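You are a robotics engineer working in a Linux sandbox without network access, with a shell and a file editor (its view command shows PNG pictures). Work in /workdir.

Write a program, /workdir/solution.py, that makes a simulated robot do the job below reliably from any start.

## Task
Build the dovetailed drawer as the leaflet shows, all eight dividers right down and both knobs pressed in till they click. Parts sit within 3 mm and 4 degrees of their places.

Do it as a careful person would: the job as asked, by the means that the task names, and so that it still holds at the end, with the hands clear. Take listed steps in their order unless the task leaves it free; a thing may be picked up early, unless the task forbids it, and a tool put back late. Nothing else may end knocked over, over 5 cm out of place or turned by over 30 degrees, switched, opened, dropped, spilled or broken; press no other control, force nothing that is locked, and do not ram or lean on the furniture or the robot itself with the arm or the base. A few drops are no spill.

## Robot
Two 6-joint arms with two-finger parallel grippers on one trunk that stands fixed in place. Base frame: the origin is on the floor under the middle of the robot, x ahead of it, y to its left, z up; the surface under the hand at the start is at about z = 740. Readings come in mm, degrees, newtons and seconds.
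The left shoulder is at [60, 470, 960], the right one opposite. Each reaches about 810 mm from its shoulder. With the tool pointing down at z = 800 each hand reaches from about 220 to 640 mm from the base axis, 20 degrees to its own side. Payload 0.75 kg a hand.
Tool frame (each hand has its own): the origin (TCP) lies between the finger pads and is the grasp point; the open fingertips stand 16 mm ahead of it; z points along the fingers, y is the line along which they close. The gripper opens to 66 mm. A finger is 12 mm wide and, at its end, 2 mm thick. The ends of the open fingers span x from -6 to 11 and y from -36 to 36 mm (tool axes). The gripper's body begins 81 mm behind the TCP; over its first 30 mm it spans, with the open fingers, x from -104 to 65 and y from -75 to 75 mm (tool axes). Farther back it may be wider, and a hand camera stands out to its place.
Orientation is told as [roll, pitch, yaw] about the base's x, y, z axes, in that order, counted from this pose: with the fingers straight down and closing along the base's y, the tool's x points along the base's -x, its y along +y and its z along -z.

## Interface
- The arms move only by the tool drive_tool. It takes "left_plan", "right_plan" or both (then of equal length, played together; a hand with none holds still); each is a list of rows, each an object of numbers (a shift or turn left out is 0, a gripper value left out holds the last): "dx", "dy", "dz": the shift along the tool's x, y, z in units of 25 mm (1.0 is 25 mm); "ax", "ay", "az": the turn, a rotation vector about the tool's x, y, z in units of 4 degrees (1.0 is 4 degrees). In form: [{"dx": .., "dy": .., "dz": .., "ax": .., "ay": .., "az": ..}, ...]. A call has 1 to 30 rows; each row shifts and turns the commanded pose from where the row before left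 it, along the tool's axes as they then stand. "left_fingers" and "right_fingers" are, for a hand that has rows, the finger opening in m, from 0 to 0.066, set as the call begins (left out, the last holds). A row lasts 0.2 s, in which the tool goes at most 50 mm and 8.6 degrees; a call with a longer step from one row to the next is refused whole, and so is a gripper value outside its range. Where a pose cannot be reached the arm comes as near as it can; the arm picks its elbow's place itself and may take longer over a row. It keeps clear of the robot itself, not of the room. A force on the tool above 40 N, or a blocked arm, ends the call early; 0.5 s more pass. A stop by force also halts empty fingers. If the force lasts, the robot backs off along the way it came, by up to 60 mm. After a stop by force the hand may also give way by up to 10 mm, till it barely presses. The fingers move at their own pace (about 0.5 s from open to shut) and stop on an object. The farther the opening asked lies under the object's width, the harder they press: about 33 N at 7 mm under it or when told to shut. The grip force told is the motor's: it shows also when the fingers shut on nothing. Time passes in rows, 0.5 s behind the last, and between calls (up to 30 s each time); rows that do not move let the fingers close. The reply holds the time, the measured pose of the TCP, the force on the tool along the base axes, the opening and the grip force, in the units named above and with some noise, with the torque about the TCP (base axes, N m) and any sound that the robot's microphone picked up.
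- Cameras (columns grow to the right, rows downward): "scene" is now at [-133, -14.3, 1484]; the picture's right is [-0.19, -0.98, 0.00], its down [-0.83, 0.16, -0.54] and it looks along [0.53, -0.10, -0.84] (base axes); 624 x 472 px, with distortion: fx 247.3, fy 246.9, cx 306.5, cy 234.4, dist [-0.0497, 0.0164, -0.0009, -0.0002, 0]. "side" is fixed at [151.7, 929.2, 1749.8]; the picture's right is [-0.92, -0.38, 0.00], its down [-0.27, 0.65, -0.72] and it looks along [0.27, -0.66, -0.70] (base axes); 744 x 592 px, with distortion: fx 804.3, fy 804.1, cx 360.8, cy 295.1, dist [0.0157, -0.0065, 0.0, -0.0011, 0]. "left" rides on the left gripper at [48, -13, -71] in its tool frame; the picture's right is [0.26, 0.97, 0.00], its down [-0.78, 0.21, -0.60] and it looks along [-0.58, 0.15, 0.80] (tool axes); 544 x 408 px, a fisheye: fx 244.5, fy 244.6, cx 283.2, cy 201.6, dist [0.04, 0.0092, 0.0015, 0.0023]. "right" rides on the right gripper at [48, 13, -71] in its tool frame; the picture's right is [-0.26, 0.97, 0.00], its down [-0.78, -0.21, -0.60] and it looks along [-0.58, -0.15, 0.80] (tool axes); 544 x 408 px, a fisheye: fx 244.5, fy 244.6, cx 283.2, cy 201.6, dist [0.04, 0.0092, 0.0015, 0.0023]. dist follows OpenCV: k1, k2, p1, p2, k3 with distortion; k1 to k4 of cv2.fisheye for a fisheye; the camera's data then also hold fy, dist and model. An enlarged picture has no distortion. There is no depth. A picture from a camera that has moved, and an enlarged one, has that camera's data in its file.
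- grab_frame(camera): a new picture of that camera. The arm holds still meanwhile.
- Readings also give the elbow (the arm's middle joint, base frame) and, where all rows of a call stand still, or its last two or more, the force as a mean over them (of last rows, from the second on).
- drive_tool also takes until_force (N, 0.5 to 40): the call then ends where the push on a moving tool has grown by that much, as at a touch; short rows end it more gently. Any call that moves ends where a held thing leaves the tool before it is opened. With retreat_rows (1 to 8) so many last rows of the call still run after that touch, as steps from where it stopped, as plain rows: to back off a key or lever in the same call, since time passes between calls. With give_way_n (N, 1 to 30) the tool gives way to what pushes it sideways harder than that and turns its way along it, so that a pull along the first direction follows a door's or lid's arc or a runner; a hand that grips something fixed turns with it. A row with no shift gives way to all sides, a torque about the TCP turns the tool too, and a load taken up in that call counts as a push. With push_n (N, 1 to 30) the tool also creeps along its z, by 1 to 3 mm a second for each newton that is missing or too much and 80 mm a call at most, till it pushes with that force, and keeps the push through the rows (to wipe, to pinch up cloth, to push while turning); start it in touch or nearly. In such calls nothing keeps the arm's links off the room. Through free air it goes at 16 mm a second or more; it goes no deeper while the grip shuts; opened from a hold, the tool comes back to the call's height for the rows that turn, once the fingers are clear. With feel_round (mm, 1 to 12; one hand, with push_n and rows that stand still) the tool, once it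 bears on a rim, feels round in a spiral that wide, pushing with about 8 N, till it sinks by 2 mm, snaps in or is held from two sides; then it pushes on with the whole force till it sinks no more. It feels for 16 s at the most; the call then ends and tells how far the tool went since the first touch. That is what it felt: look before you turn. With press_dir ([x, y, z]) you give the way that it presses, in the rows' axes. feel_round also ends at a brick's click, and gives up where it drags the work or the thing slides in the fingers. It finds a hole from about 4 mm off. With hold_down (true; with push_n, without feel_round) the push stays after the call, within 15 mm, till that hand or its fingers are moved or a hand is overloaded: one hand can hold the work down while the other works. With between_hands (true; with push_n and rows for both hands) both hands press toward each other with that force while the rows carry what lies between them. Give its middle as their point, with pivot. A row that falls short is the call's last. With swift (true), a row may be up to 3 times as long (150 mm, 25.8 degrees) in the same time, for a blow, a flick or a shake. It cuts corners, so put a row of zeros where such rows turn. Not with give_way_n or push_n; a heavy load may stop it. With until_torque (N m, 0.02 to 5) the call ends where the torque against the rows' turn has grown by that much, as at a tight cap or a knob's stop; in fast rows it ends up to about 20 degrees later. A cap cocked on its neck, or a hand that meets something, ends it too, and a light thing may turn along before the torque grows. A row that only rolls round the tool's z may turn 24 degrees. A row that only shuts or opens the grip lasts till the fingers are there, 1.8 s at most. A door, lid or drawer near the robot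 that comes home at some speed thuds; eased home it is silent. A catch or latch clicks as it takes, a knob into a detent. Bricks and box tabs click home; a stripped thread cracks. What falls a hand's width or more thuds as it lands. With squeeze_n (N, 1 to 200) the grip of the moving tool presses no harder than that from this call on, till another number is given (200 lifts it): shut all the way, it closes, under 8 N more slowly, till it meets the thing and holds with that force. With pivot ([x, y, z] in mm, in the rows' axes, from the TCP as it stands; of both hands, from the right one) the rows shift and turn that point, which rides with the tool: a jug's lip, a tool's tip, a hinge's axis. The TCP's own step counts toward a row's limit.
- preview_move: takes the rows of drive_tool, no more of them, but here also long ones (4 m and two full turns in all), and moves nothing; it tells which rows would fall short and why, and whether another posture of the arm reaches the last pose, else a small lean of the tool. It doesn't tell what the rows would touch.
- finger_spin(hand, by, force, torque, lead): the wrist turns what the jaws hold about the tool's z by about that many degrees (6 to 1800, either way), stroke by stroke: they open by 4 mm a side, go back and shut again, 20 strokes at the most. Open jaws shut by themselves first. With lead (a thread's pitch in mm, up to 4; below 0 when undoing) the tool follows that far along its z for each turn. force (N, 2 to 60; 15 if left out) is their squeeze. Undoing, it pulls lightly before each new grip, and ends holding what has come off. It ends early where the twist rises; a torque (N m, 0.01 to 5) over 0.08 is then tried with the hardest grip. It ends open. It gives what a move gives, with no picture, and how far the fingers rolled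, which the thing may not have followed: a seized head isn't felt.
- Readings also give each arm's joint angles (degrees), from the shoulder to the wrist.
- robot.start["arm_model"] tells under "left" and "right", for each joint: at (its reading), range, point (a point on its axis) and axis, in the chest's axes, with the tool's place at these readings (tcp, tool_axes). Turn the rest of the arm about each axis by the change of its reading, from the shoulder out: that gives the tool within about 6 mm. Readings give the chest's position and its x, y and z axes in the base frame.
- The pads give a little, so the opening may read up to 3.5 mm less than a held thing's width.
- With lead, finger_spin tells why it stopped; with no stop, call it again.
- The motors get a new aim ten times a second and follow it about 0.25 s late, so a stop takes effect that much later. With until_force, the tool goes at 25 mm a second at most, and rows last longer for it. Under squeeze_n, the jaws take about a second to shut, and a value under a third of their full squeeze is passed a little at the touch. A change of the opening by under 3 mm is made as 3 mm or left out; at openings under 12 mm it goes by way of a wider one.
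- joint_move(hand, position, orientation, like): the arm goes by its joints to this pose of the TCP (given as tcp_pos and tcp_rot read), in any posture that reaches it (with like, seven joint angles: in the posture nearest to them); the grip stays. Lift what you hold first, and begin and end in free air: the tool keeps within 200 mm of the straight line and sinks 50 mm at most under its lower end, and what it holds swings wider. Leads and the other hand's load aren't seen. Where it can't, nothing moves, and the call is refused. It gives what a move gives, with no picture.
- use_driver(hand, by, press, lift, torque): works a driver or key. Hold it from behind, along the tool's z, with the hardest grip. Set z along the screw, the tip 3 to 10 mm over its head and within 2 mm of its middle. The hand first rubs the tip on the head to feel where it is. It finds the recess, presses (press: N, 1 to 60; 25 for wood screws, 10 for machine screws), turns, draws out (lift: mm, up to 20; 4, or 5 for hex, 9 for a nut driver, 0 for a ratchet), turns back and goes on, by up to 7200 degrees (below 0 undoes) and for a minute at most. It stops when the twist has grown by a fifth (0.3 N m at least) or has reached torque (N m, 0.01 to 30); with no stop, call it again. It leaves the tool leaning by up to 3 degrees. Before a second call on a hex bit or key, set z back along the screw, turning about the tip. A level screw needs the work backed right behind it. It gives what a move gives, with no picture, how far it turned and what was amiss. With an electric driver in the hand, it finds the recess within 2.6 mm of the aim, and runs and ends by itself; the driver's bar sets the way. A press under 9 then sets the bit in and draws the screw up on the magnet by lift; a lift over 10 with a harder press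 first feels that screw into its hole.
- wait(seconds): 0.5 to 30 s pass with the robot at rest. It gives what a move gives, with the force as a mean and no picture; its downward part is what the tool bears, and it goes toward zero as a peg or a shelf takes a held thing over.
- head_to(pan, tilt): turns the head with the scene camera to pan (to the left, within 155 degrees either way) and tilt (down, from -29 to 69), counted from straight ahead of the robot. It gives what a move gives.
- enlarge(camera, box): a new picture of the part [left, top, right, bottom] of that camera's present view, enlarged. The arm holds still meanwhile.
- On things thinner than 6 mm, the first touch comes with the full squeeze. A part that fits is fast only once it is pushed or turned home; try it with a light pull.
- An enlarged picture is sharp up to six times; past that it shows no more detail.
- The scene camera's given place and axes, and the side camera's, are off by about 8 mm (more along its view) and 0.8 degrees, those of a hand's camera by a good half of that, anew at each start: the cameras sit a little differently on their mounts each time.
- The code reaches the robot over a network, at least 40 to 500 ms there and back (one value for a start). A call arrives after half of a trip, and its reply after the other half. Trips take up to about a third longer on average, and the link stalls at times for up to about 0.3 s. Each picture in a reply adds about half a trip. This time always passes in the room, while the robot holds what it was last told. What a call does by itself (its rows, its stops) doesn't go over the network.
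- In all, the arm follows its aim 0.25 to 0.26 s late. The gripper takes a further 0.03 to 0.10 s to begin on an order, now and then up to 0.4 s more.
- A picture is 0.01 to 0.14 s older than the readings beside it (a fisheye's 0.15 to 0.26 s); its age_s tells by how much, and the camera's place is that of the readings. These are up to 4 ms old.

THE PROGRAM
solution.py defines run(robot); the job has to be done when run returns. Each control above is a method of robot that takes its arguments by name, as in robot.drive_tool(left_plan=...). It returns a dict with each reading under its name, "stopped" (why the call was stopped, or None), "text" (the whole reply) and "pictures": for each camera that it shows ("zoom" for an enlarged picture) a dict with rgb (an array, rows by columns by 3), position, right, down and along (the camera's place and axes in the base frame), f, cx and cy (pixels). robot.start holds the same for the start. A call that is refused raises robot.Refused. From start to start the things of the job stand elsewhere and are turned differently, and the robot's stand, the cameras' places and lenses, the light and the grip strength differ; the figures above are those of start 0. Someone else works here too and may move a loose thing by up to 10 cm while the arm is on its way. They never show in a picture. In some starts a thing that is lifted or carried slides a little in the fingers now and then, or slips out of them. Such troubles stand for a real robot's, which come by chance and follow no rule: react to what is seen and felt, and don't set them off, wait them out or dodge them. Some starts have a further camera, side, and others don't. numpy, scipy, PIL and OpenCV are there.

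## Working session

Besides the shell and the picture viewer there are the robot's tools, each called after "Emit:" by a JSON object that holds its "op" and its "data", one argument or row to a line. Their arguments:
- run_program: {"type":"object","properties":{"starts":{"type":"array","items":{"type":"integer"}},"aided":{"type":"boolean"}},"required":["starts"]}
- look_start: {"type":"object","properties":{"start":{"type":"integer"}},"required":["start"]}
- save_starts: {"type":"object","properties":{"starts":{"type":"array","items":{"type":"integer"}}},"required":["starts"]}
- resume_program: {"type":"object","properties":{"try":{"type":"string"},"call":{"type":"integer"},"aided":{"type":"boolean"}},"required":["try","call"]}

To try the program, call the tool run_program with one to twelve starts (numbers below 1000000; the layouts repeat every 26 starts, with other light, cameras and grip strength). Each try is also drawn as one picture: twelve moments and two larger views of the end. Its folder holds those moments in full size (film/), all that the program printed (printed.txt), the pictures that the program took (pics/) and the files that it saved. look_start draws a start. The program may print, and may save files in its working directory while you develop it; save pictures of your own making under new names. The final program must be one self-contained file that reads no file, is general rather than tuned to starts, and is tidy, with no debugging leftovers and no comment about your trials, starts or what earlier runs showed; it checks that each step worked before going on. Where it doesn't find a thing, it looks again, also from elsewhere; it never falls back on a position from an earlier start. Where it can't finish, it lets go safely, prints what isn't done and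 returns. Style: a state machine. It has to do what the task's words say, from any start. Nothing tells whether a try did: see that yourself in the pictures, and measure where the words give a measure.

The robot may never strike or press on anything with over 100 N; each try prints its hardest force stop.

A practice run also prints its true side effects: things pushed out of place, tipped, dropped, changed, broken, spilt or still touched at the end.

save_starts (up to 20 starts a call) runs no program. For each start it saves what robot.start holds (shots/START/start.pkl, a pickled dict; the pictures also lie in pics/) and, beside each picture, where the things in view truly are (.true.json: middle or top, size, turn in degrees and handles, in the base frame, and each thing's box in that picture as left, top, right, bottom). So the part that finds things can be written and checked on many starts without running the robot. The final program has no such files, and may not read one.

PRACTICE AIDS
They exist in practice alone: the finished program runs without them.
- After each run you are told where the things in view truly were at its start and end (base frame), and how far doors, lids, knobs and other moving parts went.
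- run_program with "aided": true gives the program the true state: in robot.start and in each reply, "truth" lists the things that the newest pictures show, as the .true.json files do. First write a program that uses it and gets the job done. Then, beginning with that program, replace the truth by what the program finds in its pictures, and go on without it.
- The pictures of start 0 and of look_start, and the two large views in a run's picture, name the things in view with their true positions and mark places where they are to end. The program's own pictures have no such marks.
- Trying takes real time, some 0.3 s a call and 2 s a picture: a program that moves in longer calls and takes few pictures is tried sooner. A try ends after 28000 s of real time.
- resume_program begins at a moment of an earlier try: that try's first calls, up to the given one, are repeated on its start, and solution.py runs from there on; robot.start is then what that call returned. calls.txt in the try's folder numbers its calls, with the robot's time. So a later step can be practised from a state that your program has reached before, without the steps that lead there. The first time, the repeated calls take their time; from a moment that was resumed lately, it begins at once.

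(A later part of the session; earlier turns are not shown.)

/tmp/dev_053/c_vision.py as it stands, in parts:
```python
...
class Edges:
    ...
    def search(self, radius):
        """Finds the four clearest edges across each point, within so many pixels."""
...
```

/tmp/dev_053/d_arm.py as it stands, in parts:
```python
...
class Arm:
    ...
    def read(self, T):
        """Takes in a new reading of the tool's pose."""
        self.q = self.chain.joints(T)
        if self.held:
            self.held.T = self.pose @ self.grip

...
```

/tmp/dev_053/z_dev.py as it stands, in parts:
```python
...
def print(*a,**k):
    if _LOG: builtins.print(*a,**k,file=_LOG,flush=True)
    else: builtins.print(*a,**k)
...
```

View /workdir/pics/m.png

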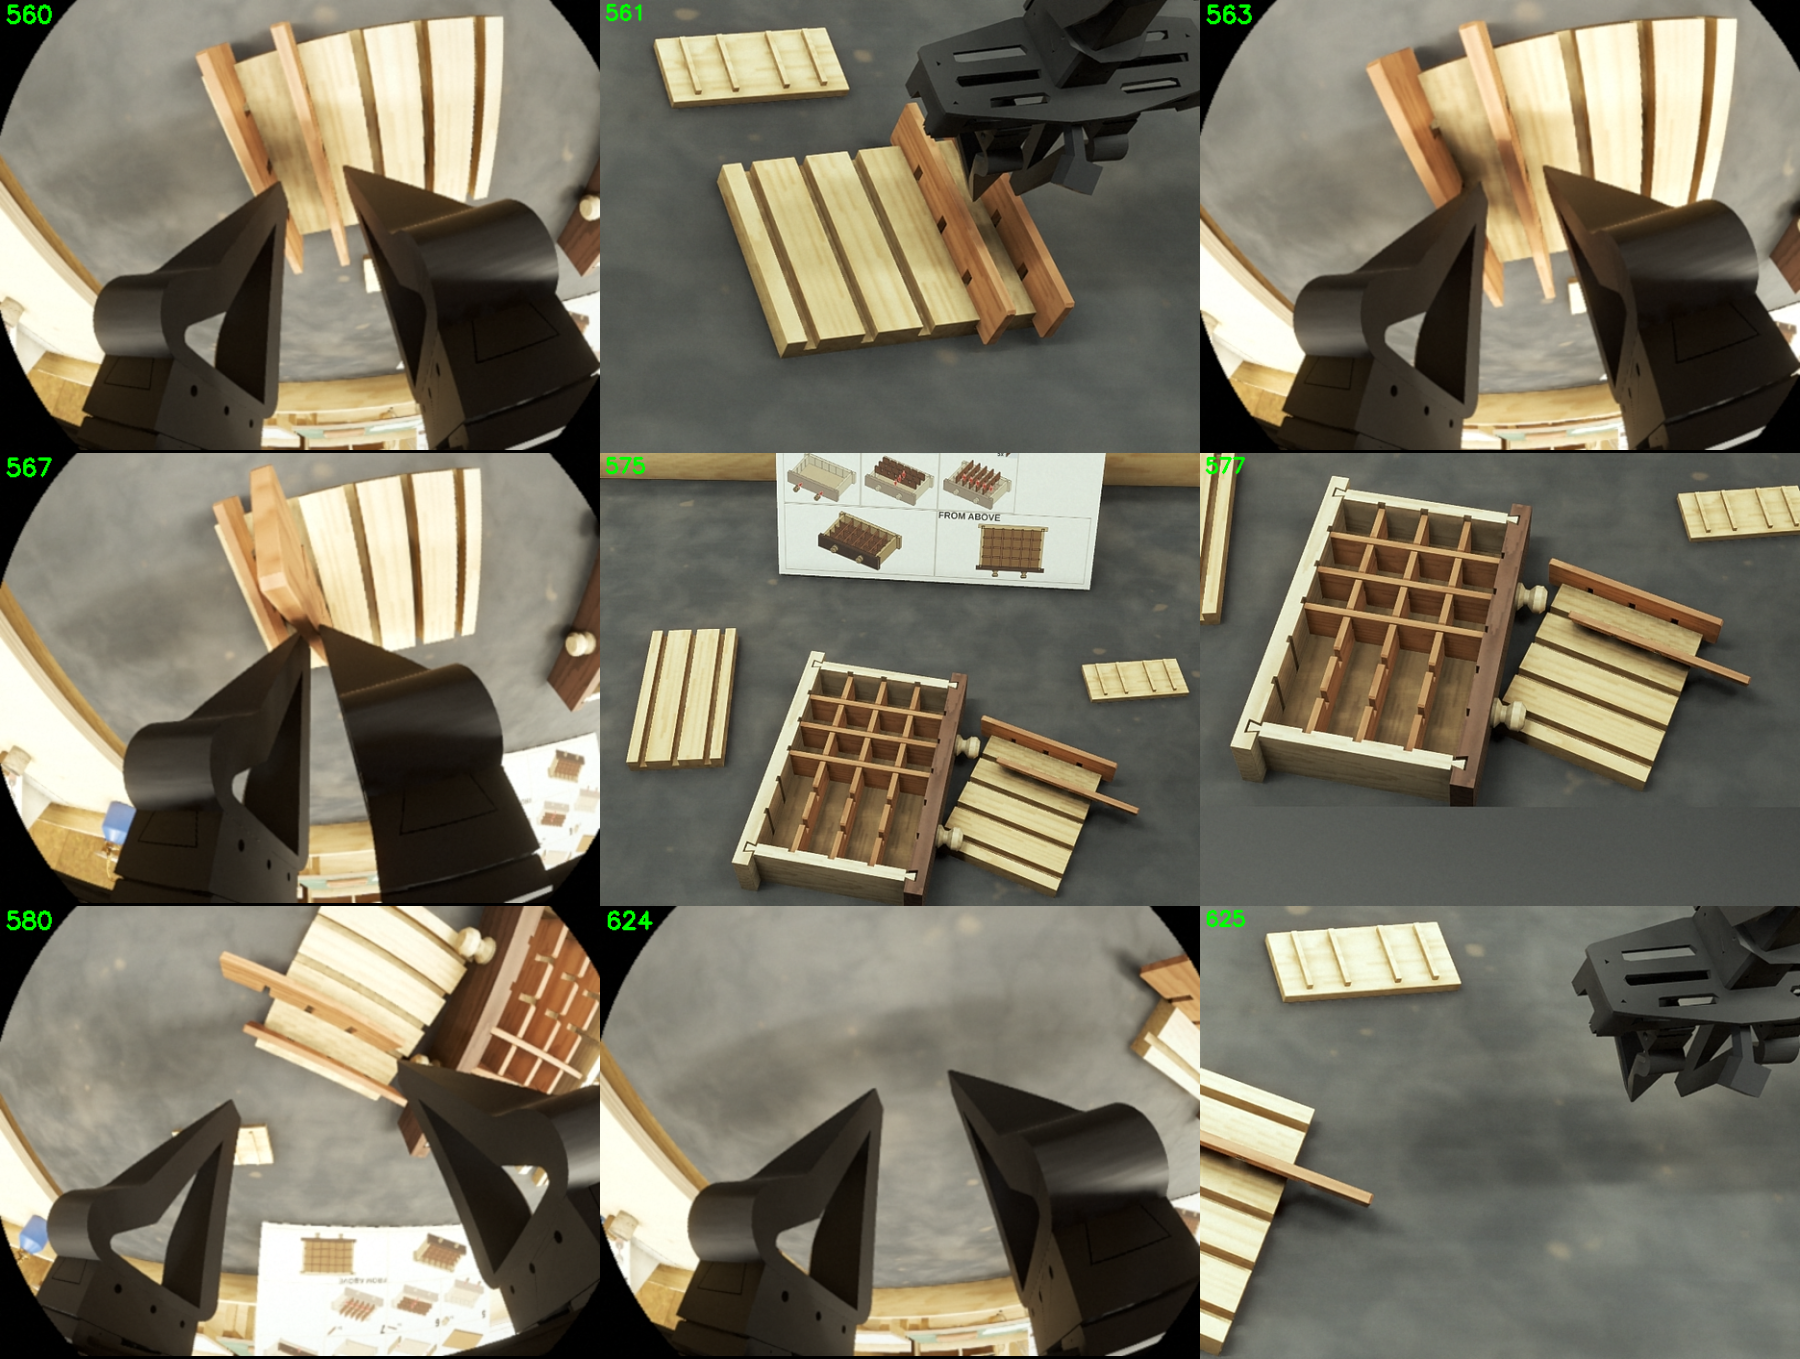

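```bash
cd /workdir; cat > /tmp/sl.py <<'E'
import re,glob,sys,numpy as np
n=0
for f in sorted(glob.glob('runs/0[345][0-9]_start*/log.txt')):
    st=None; drop=False; L=open(f).read().split('\n')
    if L and L[0].startswith('[0]'): n+=1
    for i,l in enumerate(L):
        m=re.match(r'\[(\d+)\] (\w+) (.*) t=',l)
        if m: st=m.groups()
        m=re.search(r'grip \[([^\]]*)\]',l)
        if m and st[1] in('take','bring'):
            g=np.array(m.group(1).split(),float)
            if abs(g[4])>4 or np.abs(g[:3]).max()>5: print(f[5:-8],st,g)
        if 'STOP' in l and 'left the tool' in l: print(f[5:-8],st,'OUT',re.search(r'row \d+',l).group(0))
        if 'FAILED' in l and st[1] in('take','bring') and 'off' in L[i-1]: print(f[5:-8],st,'FAIL')
print(n)
E
python /tmp/sl.py; grep -n "OVERHEAD\|REACH" dev/*.py | head
```

```text
030_start2 ('125', 'bring', 'the back') FAIL
031_start6 ('60', 'bring', 'the far side') [-0.1 -0.1  1.8 -0.3 -4.5  0.1]
031_start6 ('141', 'take', 'the back') OUT row 10
034_start10 ('32', 'take', 'the far side') OUT row 7
034_start11 ('74', 'bring', 'the near side') [-0.9  0.1  2.8  0.4  4.1  0. ]
034_start9 ('206', 'take', 'knob 1') [ 7.1 -0.1  2.7  0.   0.8  0. ]
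034_start9 ('366', 'bring', 'long divider 2') [-0.8 -0.1 -1.5  0.1  7.2  0.2]
034_start9 ('510', 'bring', 'short divider 1') [-1.8  0.1 -0.1  0.   8.3 -0.2]
035_start12 ('137', 'take', 'the near side') [ 1.4  0.2 -5.2  0.2  4.3 -0. ]
035_start15 ('48', 'bring', 'the far side') [ 0.1 -0.   1.5  0.4 -4.4  0.5]
035_start15 ('87', 'bring', 'the near side') [ 0.5 -0.   1.9 -0.2 -4.2  0. ]
035_start15 ('334', 'take', 'long divider 1') OUT row 9
035_start17 ('534', 'take', 'short divider 2') OUT row 6
037_start10 ('38', 'bring', 'the far side') OUT row 9
037_start10 ('303', 'bring', 'long divider 1') [ 0.3  0.   2.3 -0.   4.4  0.1]
037_start10 ('430', 'bring', 'long divider 3') [-1.6 -0.1 -1.4  0.1 10.9  0.2]
037_start13 ('383', 'bring', 'long divider 2') [-2.  -0.1  0.4 -0.  10.   0.1]
037_start13 ('447', 'bring', 'long divider 3') [  2.1   0.   -0.3   0.  -10.5  -0.1]
037_start15 ('447', 'bring', 'long divider 3') OUT row 12
037_start16 ('323', 'bring', 'long divider 1') [-1.4 -0.   0.5  0.  10.5  0.1]
037_start17 ('803', 'take', 'short divider 4') OUT row 5
037_start25 ('354', 'bring', 'long divider 1') [-0.9 -0.1  2.5  0.1  6.6  0.1]
037_start26 ('594', 'take', 'short divider 4') OUT row 7
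dev/d_arm.py:6:REACH = 588.0
dev/d_arm.py:7:OVERHEAD = TABLE + WALL + 24
dev/d_arm.py:254:        return pose(-unit(wrist * (1, 1, 0)) * max(0, np.linalg.norm(wrist) - REACH - 8)) @ T
dev/d_arm.py:263:        return lifted(T, max(0, OVERHEAD - self.lowest(T)))
dev/d_arm.py:293:        strain = (20 * (tightness ** 2).sum() + (max(0, wrist - REACH + 45) / 30) ** 2 + (max(0, wrist - REACH) / 2) ** 2Traceback (most recent call last):
  File "/tmp/sl.py", line 10, in <module>
    if m and st[1] in('take','bring'):
             ~~^^^
TypeError: 'NoneType' object is not subscriptable
```

```bash
cd /workdir; ls dev; wc -l dev/*.py
```

```text
a_head.py
b_shapes.py
c_vision.py
d_arm.py
e_find.py
f_bench.py
g_drag.py
h_grasp.py
i_build.py
mk.sh
mont.py
off.py
old
pr.sh
rs.sh
sum.sh
z_dev.py
z_exp.py
    87 dev/a_head.py
   211 dev/b_shapes.py
   336 dev/c_vision.py
   336 dev/d_arm.py
   251 dev/e_find.py
   285 dev/f_bench.py
    85 dev/g_drag.py
   129 dev/h_grasp.py
   721 dev/i_build.py
     9 dev/mont.py
    76 dev/off.py
   149 dev/z_dev.py
    33 dev/z_exp.py
  2708 total
```

```bash
cd /workdir; cat dev/i_build.py | head -520
```

```text
# ---------------------------------------------------------------- the job

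class Job:
    """A seat in the drawer, given in the bottom's frame, and the part that is to go there."""

    def __init__(self, name, kind, place):
        self.name, self.kind, self.place = name, kind, place
        self.part = self.grasp = self.origin = None
        self.flip = np.eye(4)
        self.troubles = self.misses = self.mends = self.stopovers = 0
        self.clicked = False


def leaflet():
    """The seats in the leaflet's order. The face goes to the robot's right."""
    quarter, front = np.pi / 2, SHOULDER + THICKNESS["face"]
    return ([Job("the far side", "side", flat(SIDE_AT, 0, 0, quarter)),
             Job("the near side", "side", flat(-SIDE_AT, 0, 0, -quarter)),
             Job("the back", "back", flat(0, SHOULDER + THICKNESS["back"] / 2, 0, np.pi)),
             Job("the face", "face", flat(0, -SHOULDER - THICKNESS["face"] / 2, 0))]
            + [Job(f"knob {k + 1}", "knob", flat(x, -front, HOLE_HEIGHT, quarter)) for k, x in enumerate((HOLE_AT, -HOLE_AT))]
            + [Job(f"long divider {k + 1}", "long", flat(0, y, FLOOR)) for k, y in enumerate(LONG_AT)]
            + [Job(f"short divider {k + 1}", "short", flat(x, 0, FLOOR, quarter)) for k, x in enumerate(SHORT_AT[::-1])])


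class Builder:
    """The state machine: each state does a step, checks it, and returns the next state."""

    MOST_TROUBLES, MOST_MENDS, MOST_DRAGS, MOST_STOPOVERS = 12, 4, 12, 4

    def __init__(self, robot):
        self.rig = Rig(robot)
        self.bench = Bench(self.rig)
        self.jobs, self.done, self.doubtful, self.arm, self.drags = leaflet(), [], [], None, 0
        self.calibrated = self.sited = self.inspected = False

    def step(self, state):
        try:
            return state()
        except (Trouble, ValueError, ArithmeticError, LookupError, cv2.error) as trouble:
            print(f"{self.job.name}: {trouble}")
            self.job.troubles += 1
            self.job.misses = self.job.misses + 1 if isinstance(trouble, Missing) else 0
            if state == self.give_up:
                return None
            return self.recover if self.job.troubles <= self.MOST_TROUBLES else self.give_up

    # ---- helpers

    @property
    def job(self):
        return self.jobs[0] if self.jobs else self.done[-1]

    @property
    def seat(self):
        return self.bench.seat(self.job.kind, self.job.place) @ self.job.flip

    @property
    def lead(self):
        return self.job.grasp.lead

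    def use(self, arm):
        """Sends the other arm out of the way."""
        for other in self.rig.arms:
            if other is not arm and not other.held:
                other.withdraw()
        self.arm = arm
        return arm

    def plan(self, part, job, arms=None, obstacles=()):
        points = edge_points(self.bench.bodies + list(obstacles), part)
        return Grasp.plan(arms or self.rig.arms, part, self.bench.seat(job.kind, job.place), points, job.stopovers)

    def before_grasp(self, distance):
        """The hand comes straight down on a part that stands, and along its fingers on a stray."""
        T = self.job.part.T @ self.job.grasp.hold
        return T @ pose(-EZ * distance) if self.job.part in self.bench.strays else lifted(T, distance)

    def tool_for(self, shift=(0, 0, 0), pitch=0.0):
        """The tool's pose at which the held part lies at its seat, shifted and pitched in the seat's axes."""
        return self.seat @ pose(shift, turn(EY * pitch)) @ inverse(self.arm.grip)

    def offset(self):
        """Where the part lies from its seat, in the seat's axes."""
        T = inverse(self.seat) @ self.job.part.T
        return np.r_[T[:3, 3], turn_of(T)]

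    def end_heights(self):
        """How high the part's two ends stand over its seat."""
        half = min(self.job.part.solid.high[0], SIDE_AT)
        return carry(inverse(self.seat) @ self.job.part.T, [(-half, 0, 0), (half, 0, 0)])[:, 2]

    def on_tails(self):
        """Whether the part is a board that has taken both tails; lifting it then would lift the drawer."""
        return (self.job.kind in ("back", "face") and np.linalg.norm(self.offset()[:2]) < 8
                and self.end_heights().max() < WALL - 4)

    def at_seat(self):
        """Whether the part is at its seat, or some of the way down to it."""
        offset = self.offset()
        return (np.linalg.norm(offset[:2]) < 14 and np.linalg.norm(offset[3:]) < 10 * DEG
                and abs(offset[2]) < self.job.part.solid.high[2] - 4)

    def move(self, shift, step=2.0, learning=0.0):
        """Moves the held part to a place near its seat; gives where it has got to."""
        self.arm.line(self.tool_for(shift), step, learning=learning)
        return self.offset()

    def home_in(self, via, shift, tolerance=0.5):
        self.arm.home_in(self.tool_for(via), self.tool_for(shift), tolerance)

    def look(self):
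        """Looks at the held part and the drawer; gives where the part lies from its seat."""
        self.bench.look(self.arm, [self.job.part] + self.bench.built)
        return self.offset()

    def lower(self, heights, across=0.0):
        """Slides the held part down in stages, and wiggles it where it does not follow."""
        for height in heights:
            wiggle = ((0, 0), (0, 1.5), (0, -1.5), (2, 0), (-2, 0), (0, 0))
            if all(self.move((x, across + y, height), 4)[2] > max(height, 0) + 5 for x, y in wiggle):
                raise Trouble("it sticks on the way down")

    def approach(self, body, holds, opening):
        """Takes an empty hand over the easiest of these tool poses, which are in the body's axes; gives it."""
        points = edge_points(self.bench.bodies, body)

        def cost(arm, hold):
            room = clearance(body.T @ hold, [opening], points)[0]
            return arm.strain(body.T @ hold, 60) + slant(hold) + (max(0, 3 - room) / 2) ** 2 + 3 * (arm is not self.arm)

        arm, hold = min(((arm, hold) for arm in self.rig.arms for hold in holds), key=lambda option: cost(*option))
        self.use(arm).travel(arm.overhead(body.T @ hold), opening)
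        arm.jump(arm.planned)
        self.bench.look(arm, self.bench.built, need=[body])
        return hold

    def drag(self, part, start, end, force):
        """The shut fingers press on a part at one point, and draw it to another."""
        reach = {arm: max(np.linalg.norm((p - arm.chain.shoulder)[:2]) for p in (start, end)) for arm in self.rig.arms}
        arm = self.use(min(reach, key=lambda arm: reach[arm] - 25 * (arm is self.arm)))
        outward = np.arctan2(*((start + end) / 2 - arm.chain.shoulder)[1::-1])
        touch = inverse(part.T) @ pose(start, pointing_out(outward, reach[arm])) @ pose(-EZ * TIP)
        arm.travel(arm.overhead(part.T @ touch), opening=0)
        self.bench.look(arm, [part])
        arm.line(lifted(part.T @ touch, 12))
        arm.line(lifted(part.T @ touch, 3), 5, learning=0)
        arm.send([arm.aim] * 4, push_n=force)
        shares = np.linspace(0, 1, int(np.linalg.norm(end - start) / 8) + 3)[1:]
        arm.send([pose((end - start) * share) @ arm.aim for share in np.r_[shares, 1]], push_n=force)
        arm.back_off(EZ * 100)

    # ---- making ready

    def begin(self):
        for arm in self.rig.arms:
            arm.jump(arm.rest)
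        return self.survey

    def survey(self):
        for arm in self.rig.arms:
            arm.withdraw()
        last = self.bench.bottom.T
        self.bench.survey()
        if len(self.bench.built) == 1 and apart(last, self.bench.bottom.T)[0] > 15:
            self.sited = False
        if self.arm and self.arm.held:
            return self.bring if self.sited else self.stop_over
        return self.choose if self.calibrated else self.calibrate

    def calibrate(self):
        """Each hand looks over the parts from two places; then all that the head has seen is tied to the arms."""
        for arm in self.rig.arms:
            x, y, _ = self.bench.bottom.T[:3, 3]
            for back, aside, height, yaw in ((150, 170, 190, -10), (110, 110, 130, -35)):
                place = flat(max(x - back, 310), y + arm.side * aside, TABLE + height, arm.side * yaw * DEG)
                self.use(arm).travel(place @ pose(axes=DOWN), 66)
                self.bench.look(arm)
        self.bench.anchor()
        self.calibrated = True
        return self.slide_bottom

    def slide_bottom(self):
        bottom, drag = self.bench.bottom, Sliding(self.bench).plan()
        if drag is None or self.drags >= self.MOST_DRAGS:
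            bottom.T, self.sited = flat(*bottom.T[:3, 3], wrap(yaw_of(bottom.T), np.pi)), True
            return self.choose
        self.drags += 1
        start, end, expected = drag
        self.drag(bottom, start, end, 12)
        bottom.T = expected
        self.bench.locate([bottom], 60)
        return self.slide_bottom

    # ---- fetching a part

    def choose(self):
        job, bench = self.job, self.bench
        if bench.lost:
            return self.search
        if not self.sited:
            return self.slide_bottom
        if not self.jobs:
            return self.inspect
        if job.part in bench.built:
            return self.revisit
        loose = [part for part in bench.bodies if part.kind == job.kind and part not in bench.built]
        strays = [part for part in loose if part in bench.strays]
        for part in strays:
            if not self.plan(part, job).cramped:
                return self.plan_grasp([part])
        if len(strays) == len(loose) and job.kind != "knob" and abs(strays[0].T[2, 1]) > 0.9:
            job.part = strays[0]
            return self.draw_clear
        return self.plan_grasp([part for part in loose if part not in strays] or strays)

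    def draw_clear(self):
        """A part lies too close to something for the fingers to get round it: it is drawn to where there is room."""
        part, bench = self.job.part, self.bench
        others = [body for body in bench.bodies if body is not part]
        room = Room([body for body in others if body.corners()[:, 2].max() > part.centre()[2]])
        rim = carry(part.T, box(np.linspace(-1, 1, 25) * part.solid.high[0], [0], (0, part.solid.high[2]))) @ (1, 1j, 0)
        shifts = np.outer((20, 35, 50, 70), np.exp(1j * np.arange(16) * np.pi / 8)).ravel()
        ways = rim + shifts[:, None, None] * np.linspace(0, 1, 6)[:, None]
        reach = np.min([abs(rim.mean() + shifts - complex(*arm.chain.shoulder[:2])) for arm in self.rig.arms], axis=0)
        costs = (room.lack(ways[:, -1], 25).mean(1) + (room.lack(ways, 2) - room.lack(rim, 2)).max((1, 2))
                 + (240 - ways.real.min((1, 2))).clip(0) + (reach - 560).clip(0) / 15 + abs(shifts) / 30)
        shift = shifts[costs.argmin()]
        start, shift = part.centre() + EZ * THICKNESS[part.kind] / 2, np.array([shift.real, shift.imag, 0])
        self.job.troubles += 1
        self.drag(part, start, start + shift, 8)
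        part.T = pose(shift) @ part.T
        bench.lose(part)
        return self.search if self.job.troubles <= self.MOST_TROUBLES else self.give_up

    def plan_grasp(self, parts):
        """Takes the part that is easiest to bring; of two, it also minds which is left for the next seat."""
        grasps = [self.plan(part, self.job) for part in parts]
        costs = np.array([1.1 * grasp.cost for grasp in grasps])
        if len(parts) == 2:
            costs += [self.plan(part, self.jobs[1]).cost for part in parts[::-1]]
        self.job.grasp, self.job.part = grasps[costs.argmin()], parts[costs.argmin()]
        if self.job.grasp.arm is None:
            raise Missing("no hand can take it")
        return self.reach

    def reach(self):
        part, grasp = self.job.part, self.job.grasp
        arm, stray = self.use(grasp.arm), part in self.bench.strays
        arm.travel(arm.overhead(self.before_grasp(70 * stray)), grasp.opening)
        arm.jump(arm.planned)
        doubts = {part: leeway(5, 3) if arm.other.held else leeway(2, 1.5)} if stray else {}
        self.bench.look(arm, self.bench.group_of(part), doubts, [part])
        return self.take

    def take(self):
        arm, job, part, bench = self.arm, self.job, self.job.part, self.bench
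        if part in bench.strays:
            distance, doubt = 32, leeway(1.5, 0.7)
        else:
            distance = part.corners()[:, 2].max() + 6 - arm.lowest(self.before_grasp(0))
            doubt = leeway(np.array([1.5, 0.5, 0]), np.array([0, 0, 0.3]))
        arm.line(self.before_grasp(distance), 10)
        bench.look(arm, doubts={part: doubt}, need=bench.group_of(part))
        arm.home_in(self.before_grasp(7), self.before_grasp(job.troubles % 3), 1.4, 3)
        if (arm.pose - arm.planned)[2, 3] > 7:
            raise Missing("the fingers don't come down round it")
        arm.set_fingers(0)
        if not arm.grips(part):
            raise Missing("the fingers have missed it")
        bench.take_out(part)
        arm.held, arm.grip, job.misses = part, inverse(job.grasp.hold), 0
        if arm.other.held:
            arm.other.held = None
            arm.other.set_fingers(66)
            arm.other.line(arm.other.planned @ pose(-EZ * 50), 5)
        else:
            job.origin = part.T
        if self.on_tails():
            return self.lower_board
        self.use(arm)
        self.lift_out()
        bench.look(arm)
        return self.bring

    def lift_out(self):
        """Lifts the held part; a side or a knob at its seat is first drawn back."""
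        arm, outward = self.arm, dict(side=-EY, knob=-EX).get(self.job.kind)
        if outward is not None and np.linalg.norm(self.offset()[:3]) < 14:
            arm.line(pose(self.seat[:3, :3] @ outward * 16) @ arm.pose, 3, learning=0)
        arm.line(arm.overhead(arm.pose), 10, learning=0)

    def bring(self):
        arm, job = self.use(self.arm), self.job
        job.grasp, job.flip = Grasp(arm, job.part, inverse(arm.grip)), np.eye(4)
        if not job.grasp.from_top:
            return self.hand_over
        limit = Grasp.STOPOVER * (1.3 + job.stopovers)
        if job.grasp.plan_seating(self.seat, edge_points(self.bench.bodies, job.part), limit) >= limit:
            return self.stop_over
        job.flip = job.grasp.flip
        shift = dict(side=-20 * EY, knob=-30 * EX, back=-10 * EY, face=-10 * EY).get(job.kind, np.zeros(3))
        arm.travel(arm.overhead(self.tool_for(shift)))
        self.look()
        return dict(side=self.stand_side, back=self.start_board, face=self.start_board, knob=self.start_knob,
                    long=self.start_divider, short=self.start_divider)[job.kind]

    def hand_over(self):
        """A part that was taken by its edges or its foot is held out, so that the other hand can take its top."""
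        giver, taker, part = self.arm, self.arm.other, self.job.part

        def cost(T):
            given, taken = T @ inverse(giver.grip), [T @ flat(0, 0, WALL, yaw) @ pose(axes=DOWN) for yaw in (0, np.pi)]
            return (giver.strain(given) + min(map(taker.strain, taken)) + (slant(given) ** 2 + slant(taken[0]) ** 2) / 10
                    + 10 * given[1, 2] * giver.side)

        shown = min((flat(410, 0, TABLE + 190, yaw) @ pose(axes=turn(EX * roll * DEG)) @ pose(-part.solid.middle)
                     for yaw in (0, np.pi) for roll in range(-90, 91, 15)), key=cost)
        giver.travel(shown @ inverse(giver.grip))
        self.bench.look(giver)
        self.job.grasp = self.plan(part, self.job, [taker], giver.fingers(giver.pose, BLADES, "finger"))
        if self.job.grasp.arm is None:
            raise Trouble("the other hand can't take it")
        self.bench.add_stray(part)
        return self.reach

    def stop_over(self):
        """The hold does not serve at the seat: the part is stood at a free place, and taken anew."""
        part, options = self.job.part, []
        for place in self.places_to_stand():
            others = edge_points(self.bench.bodies, part)
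            options.append((Grasp.plan(self.rig.arms, Body(part.kind, place), self.seat, others, 0).cost, place))
            if options[-1][0] < 15 or len(options) == 40:
                break
        self.job.stopovers += 1
        if not options or self.job.stopovers > self.MOST_STOPOVERS:
            raise Trouble("it can't be brought to its seat")
        self.set_down(min(options, key=lambda option: option[0])[1])
        return self.choose

    def places_to_stand(self):
        arm, points = self.arm, edge_points(self.bench.bodies, self.arm.held)
        grasp = Grasp(arm, arm.held, inverse(arm.grip))
        return (place for place in self.bench.free_places(arm.held)
                if arm.strain(place @ grasp.hold, 50) < 10 and grasp.room(place, points)[0] < 5)

    def set_down(self, place):
        arm, part = self.arm, self.arm.held
        arm.travel(lifted(place @ inverse(arm.grip), 22))
        self.bench.look(arm)
        arm.home_in(lifted(place @ inverse(arm.grip), 12), lifted(place @ inverse(arm.grip), 5), 0.8)
        arm.line(lifted(place @ inverse(arm.grip), -2), 1.5, learning=0)
        arm.set_fingers(min(66, arm.opening + 16))
        arm.held, part.T = None, pose(np.r_[part.T[:2, 3], place[2, 3]], place[:3, :3])
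        self.bench.add_stray(part)
        arm.line(arm.overhead(arm.pose), 6)

    # ---- fitting it

    def stand_side(self):
        """Standing by itself, the side has its groove at just the tongue's height."""
        self.move((0, -16, 9), 10, 0.3)
        self.look()
        self.home_in((0, -13, 8), (0, -9, 3), 0.7)
        aim = 0
        for _ in range(4):
            along, _, height = self.move((aim, -8, -2), 1.5)[:3]
            if height > 4:
                raise Trouble("it does not come down on the table")
            if abs(along) < 0.35:
                break
            aim -= 0.7 * along
        return self.release

    def start_board(self):
        along = (0, 1.5, -1.5)[self.job.troubles % 3]
        self.move((along, -5, WALL + 10), 6, 0.3)
        self.look()
        self.home_in((along, -3.5, WALL + 10), (along, -0.6, WALL + 2.5))
        self.move((along, -0.2, WALL - 10), 1.5)
        self.look()
        return self.lower_board if self.on_tails() else self.catch_second_tail

    def catch_second_tail(self):
        """Where the sides stand a little too far apart, the board draws the one that it has caught to the other."""
        for along in (2, 4, -2):
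            first, second = self.end_heights()
            if min(first, second) > WALL - 3:
                break
            toward = np.sign(second - first)
            for shift in (self.offset()[0], toward * along):
                self.arm.line(self.tool_for((shift, -0.2, WALL - 1), -toward * 7 / SIDE_AT), 1.0, learning=0)
            self.move((toward * along, -0.2, WALL - 10), 1.5)
            self.look()
            if self.on_tails():
                return self.lower_board
        raise Trouble("it stands on the tails")

    def lower_board(self):
        """On the way the board draws the sides out a little, as it would else catch on the bottom's edge."""
        self.lower([height for height in (36, 26) if height < self.offset()[2]] + [17], -0.5)
        corners = carry(inverse(self.seat) @ self.bench.bottom.T, box((-115, 115), (-SHOULDER, SHOULDER), [0]))
        gap = corners[:, 1].min() - self.job.part.solid.high[1]
        across = self.move((0, min(0, gap) - 3.5 - self.job.troubles % 3, 17), 1)[1] + 1.2
        self.move((0, across, 17), 1)
        self.lower((6, -2), across)
        self.move((0, 3, -1), 1)
        self.look()
        if self.end_heights().max() > 3:
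            raise Trouble("it is not down")
        return self.release

    def divider_ends(self):
        """How far a divider's leading and trailing ends are from their places: along, aside, and over the rim."""
        ends = np.outer((1, -1), EX) * self.lead * self.job.part.solid.high[0]
        T = inverse(self.seat) @ self.job.part.T
        heights = carry(T, ends)[:, 2] - RIM
        return np.c_[(carry(T, ends - np.outer(heights, EZ)) - ends)[:, :2] * (self.lead, 1), heights]

    def tilted(self, along, heights, sways=(0, 0)):
        """The tool's pose that puts a divider's ends there; the wrist alone sways, as the big joints would stick."""
        end = self.lead * self.job.part.solid.high[0]
        T = pose((end + along * self.lead, 0, RIM)) @ pose(axes=turn(EY * np.diff(heights) / (2 * end)))
        T = T @ pose((-end, 0, heights[0])) @ inverse(self.arm.grip)
        wrist, yaw = T[:3, 3] - self.arm.chain.palm * T[:3, 2], (sways[0] - sways[1]) / (2 * end)
        return self.seat @ about(wrist, ((sways[0] - yaw * (end - wrist[0])) / (wrist[2] - RIM), 0, yaw)) @ T

    def start_divider(self):
        """The leading end comes down inside the drawer, and is wiped along the wall till it snaps into its groove."""
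        arm, heights, aside = self.arm, np.array([-7, 12]), -2.5
        arm.line(self.tilted(-14, heights + 14), 6)
        self.look()
        arm.home_in(self.tilted(-14, heights + 4, [aside] * 2), self.tilted(-5.5, heights, [aside] * 2), 1.2)
        arm.line(self.tilted(0, heights, [aside] * 2), 1.0, learning=0)
        for goal in (3, -4.5, 4.5):
            for _ in range(2):
                if (goal - self.divider_ends()[0, 1]) * np.sign(goal) > 0.8:
                    aside = np.clip(aside + goal - self.divider_ends()[0, 1], -9, 9)
                    arm.line(self.tilted(0.6, heights, [aside] * 2), 1.0, learning=0)
            arm.line(self.tilted(0.6, heights, [self.divider_ends()[0, 1] - np.sign(goal)] * 2), 1.0, learning=0)
            self.look()
            along, aside, height = self.divider_ends()[0]
            if height > -2:
                break
            if along > -1.5 and abs(aside) < 0.4 * abs(goal):
                return self.level_divider
        raise Trouble("its end does not find the groove")

    def level_divider(self):
        """The trailing end sways while it comes down on the rim, and so finds its groove too."""
        for sway in (2.5, 3.5):
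            along = 0.5
            for k, height in enumerate((5, 2, -1, -4, -7, -10)):
                self.arm.line(self.tilted(along, (-10, height), (0, sway * (-1) ** k)), 1.0, learning=0)
                along -= np.clip(self.divider_ends()[0, 0], -1.5, 0)
            self.arm.line(self.tilted(0, (-12, -12)), 1.0, learning=0)
            self.look()
            _, asides, heights = self.divider_ends().T
            if heights.max() < -3.5 and abs(asides[1]) < 2:
                return self.lower_divider
        raise Trouble("one end stands on the rim")

    def lower_divider(self):
        drop = self.job.grasp.drop
        self.lower((20, drop) if drop else (20, 8, -3))
        self.look()
        if self.end_heights().max() > 8 + drop:
            raise Trouble("it is not down")
        return self.release

    def start_knob(self):
        self.move((-22, 0, 5), 10, 0.3)
        for _ in range(2):
            self.look()
            self.home_in((-21, 0, 2), (-13, 0, 0))
        for shift in ((0, 0, 0), (2, 1.5, -1), (2, -1.5, 1)):
            self.move(shift, 1.5)
            offset = self.look()
            if offset[0] < -8 or np.hypot(*offset[1:3]) > 2:
                break
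            if offset[0] > -3:
                return self.release
        raise Trouble("the peg does not go into the hole")

    def release(self):
        arm, job = self.arm, self.job
        arm.set_fingers(job.grasp.release)
        arm.held = None
        self.join()
        arm.line(arm.overhead(arm.pose), 10)
        return self.check

    def join(self):
        job = self.job
        job.part.place, job.mends, job.clicked = job.place @ job.flip, 0, False
        self.bench.built.append(job.part)

    # ---- checking it, and pushing it home

    def revisit(self):
        """Takes a hand back over a part that is in the drawer."""
        if apart(self.arm.pose, self.seat)[0] > 170:
            self.approach(self.job.part, leanings((0, 0, WALL)), self.arm.opening)
        return self.check

    def check(self):
        job, part, bench = self.job, self.job.part, self.bench
        if job.kind == "side":
            part.T, doubt = flat(*part.T[:2, 3], TABLE, yaw_of(part.T)), leeway(np.array([1.5, 3, 0]), np.array([0, 0, 1]))
        elif job.kind == "knob":
            doubt = leeway(np.array([5, 0.5, 0.5]), 1)
        else:
            doubt = leeway(np.array([1, 1, 3 + 0.6 * abs(self.offset()[2])]), np.array([0, 1.5, 0.4]))
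        fit = bench.look(self.arm, bench.built, {part: doubt}, [part])
        if job.kind == "knob" and not job.clicked and fit.placed([part]) < 0.42:
            raise Missing("it does not sit straight in its hole")
        mend, job.misses = self.mend_for(), 0
        if mend and mend != self.retake and job.mends < self.MOST_MENDS:
```

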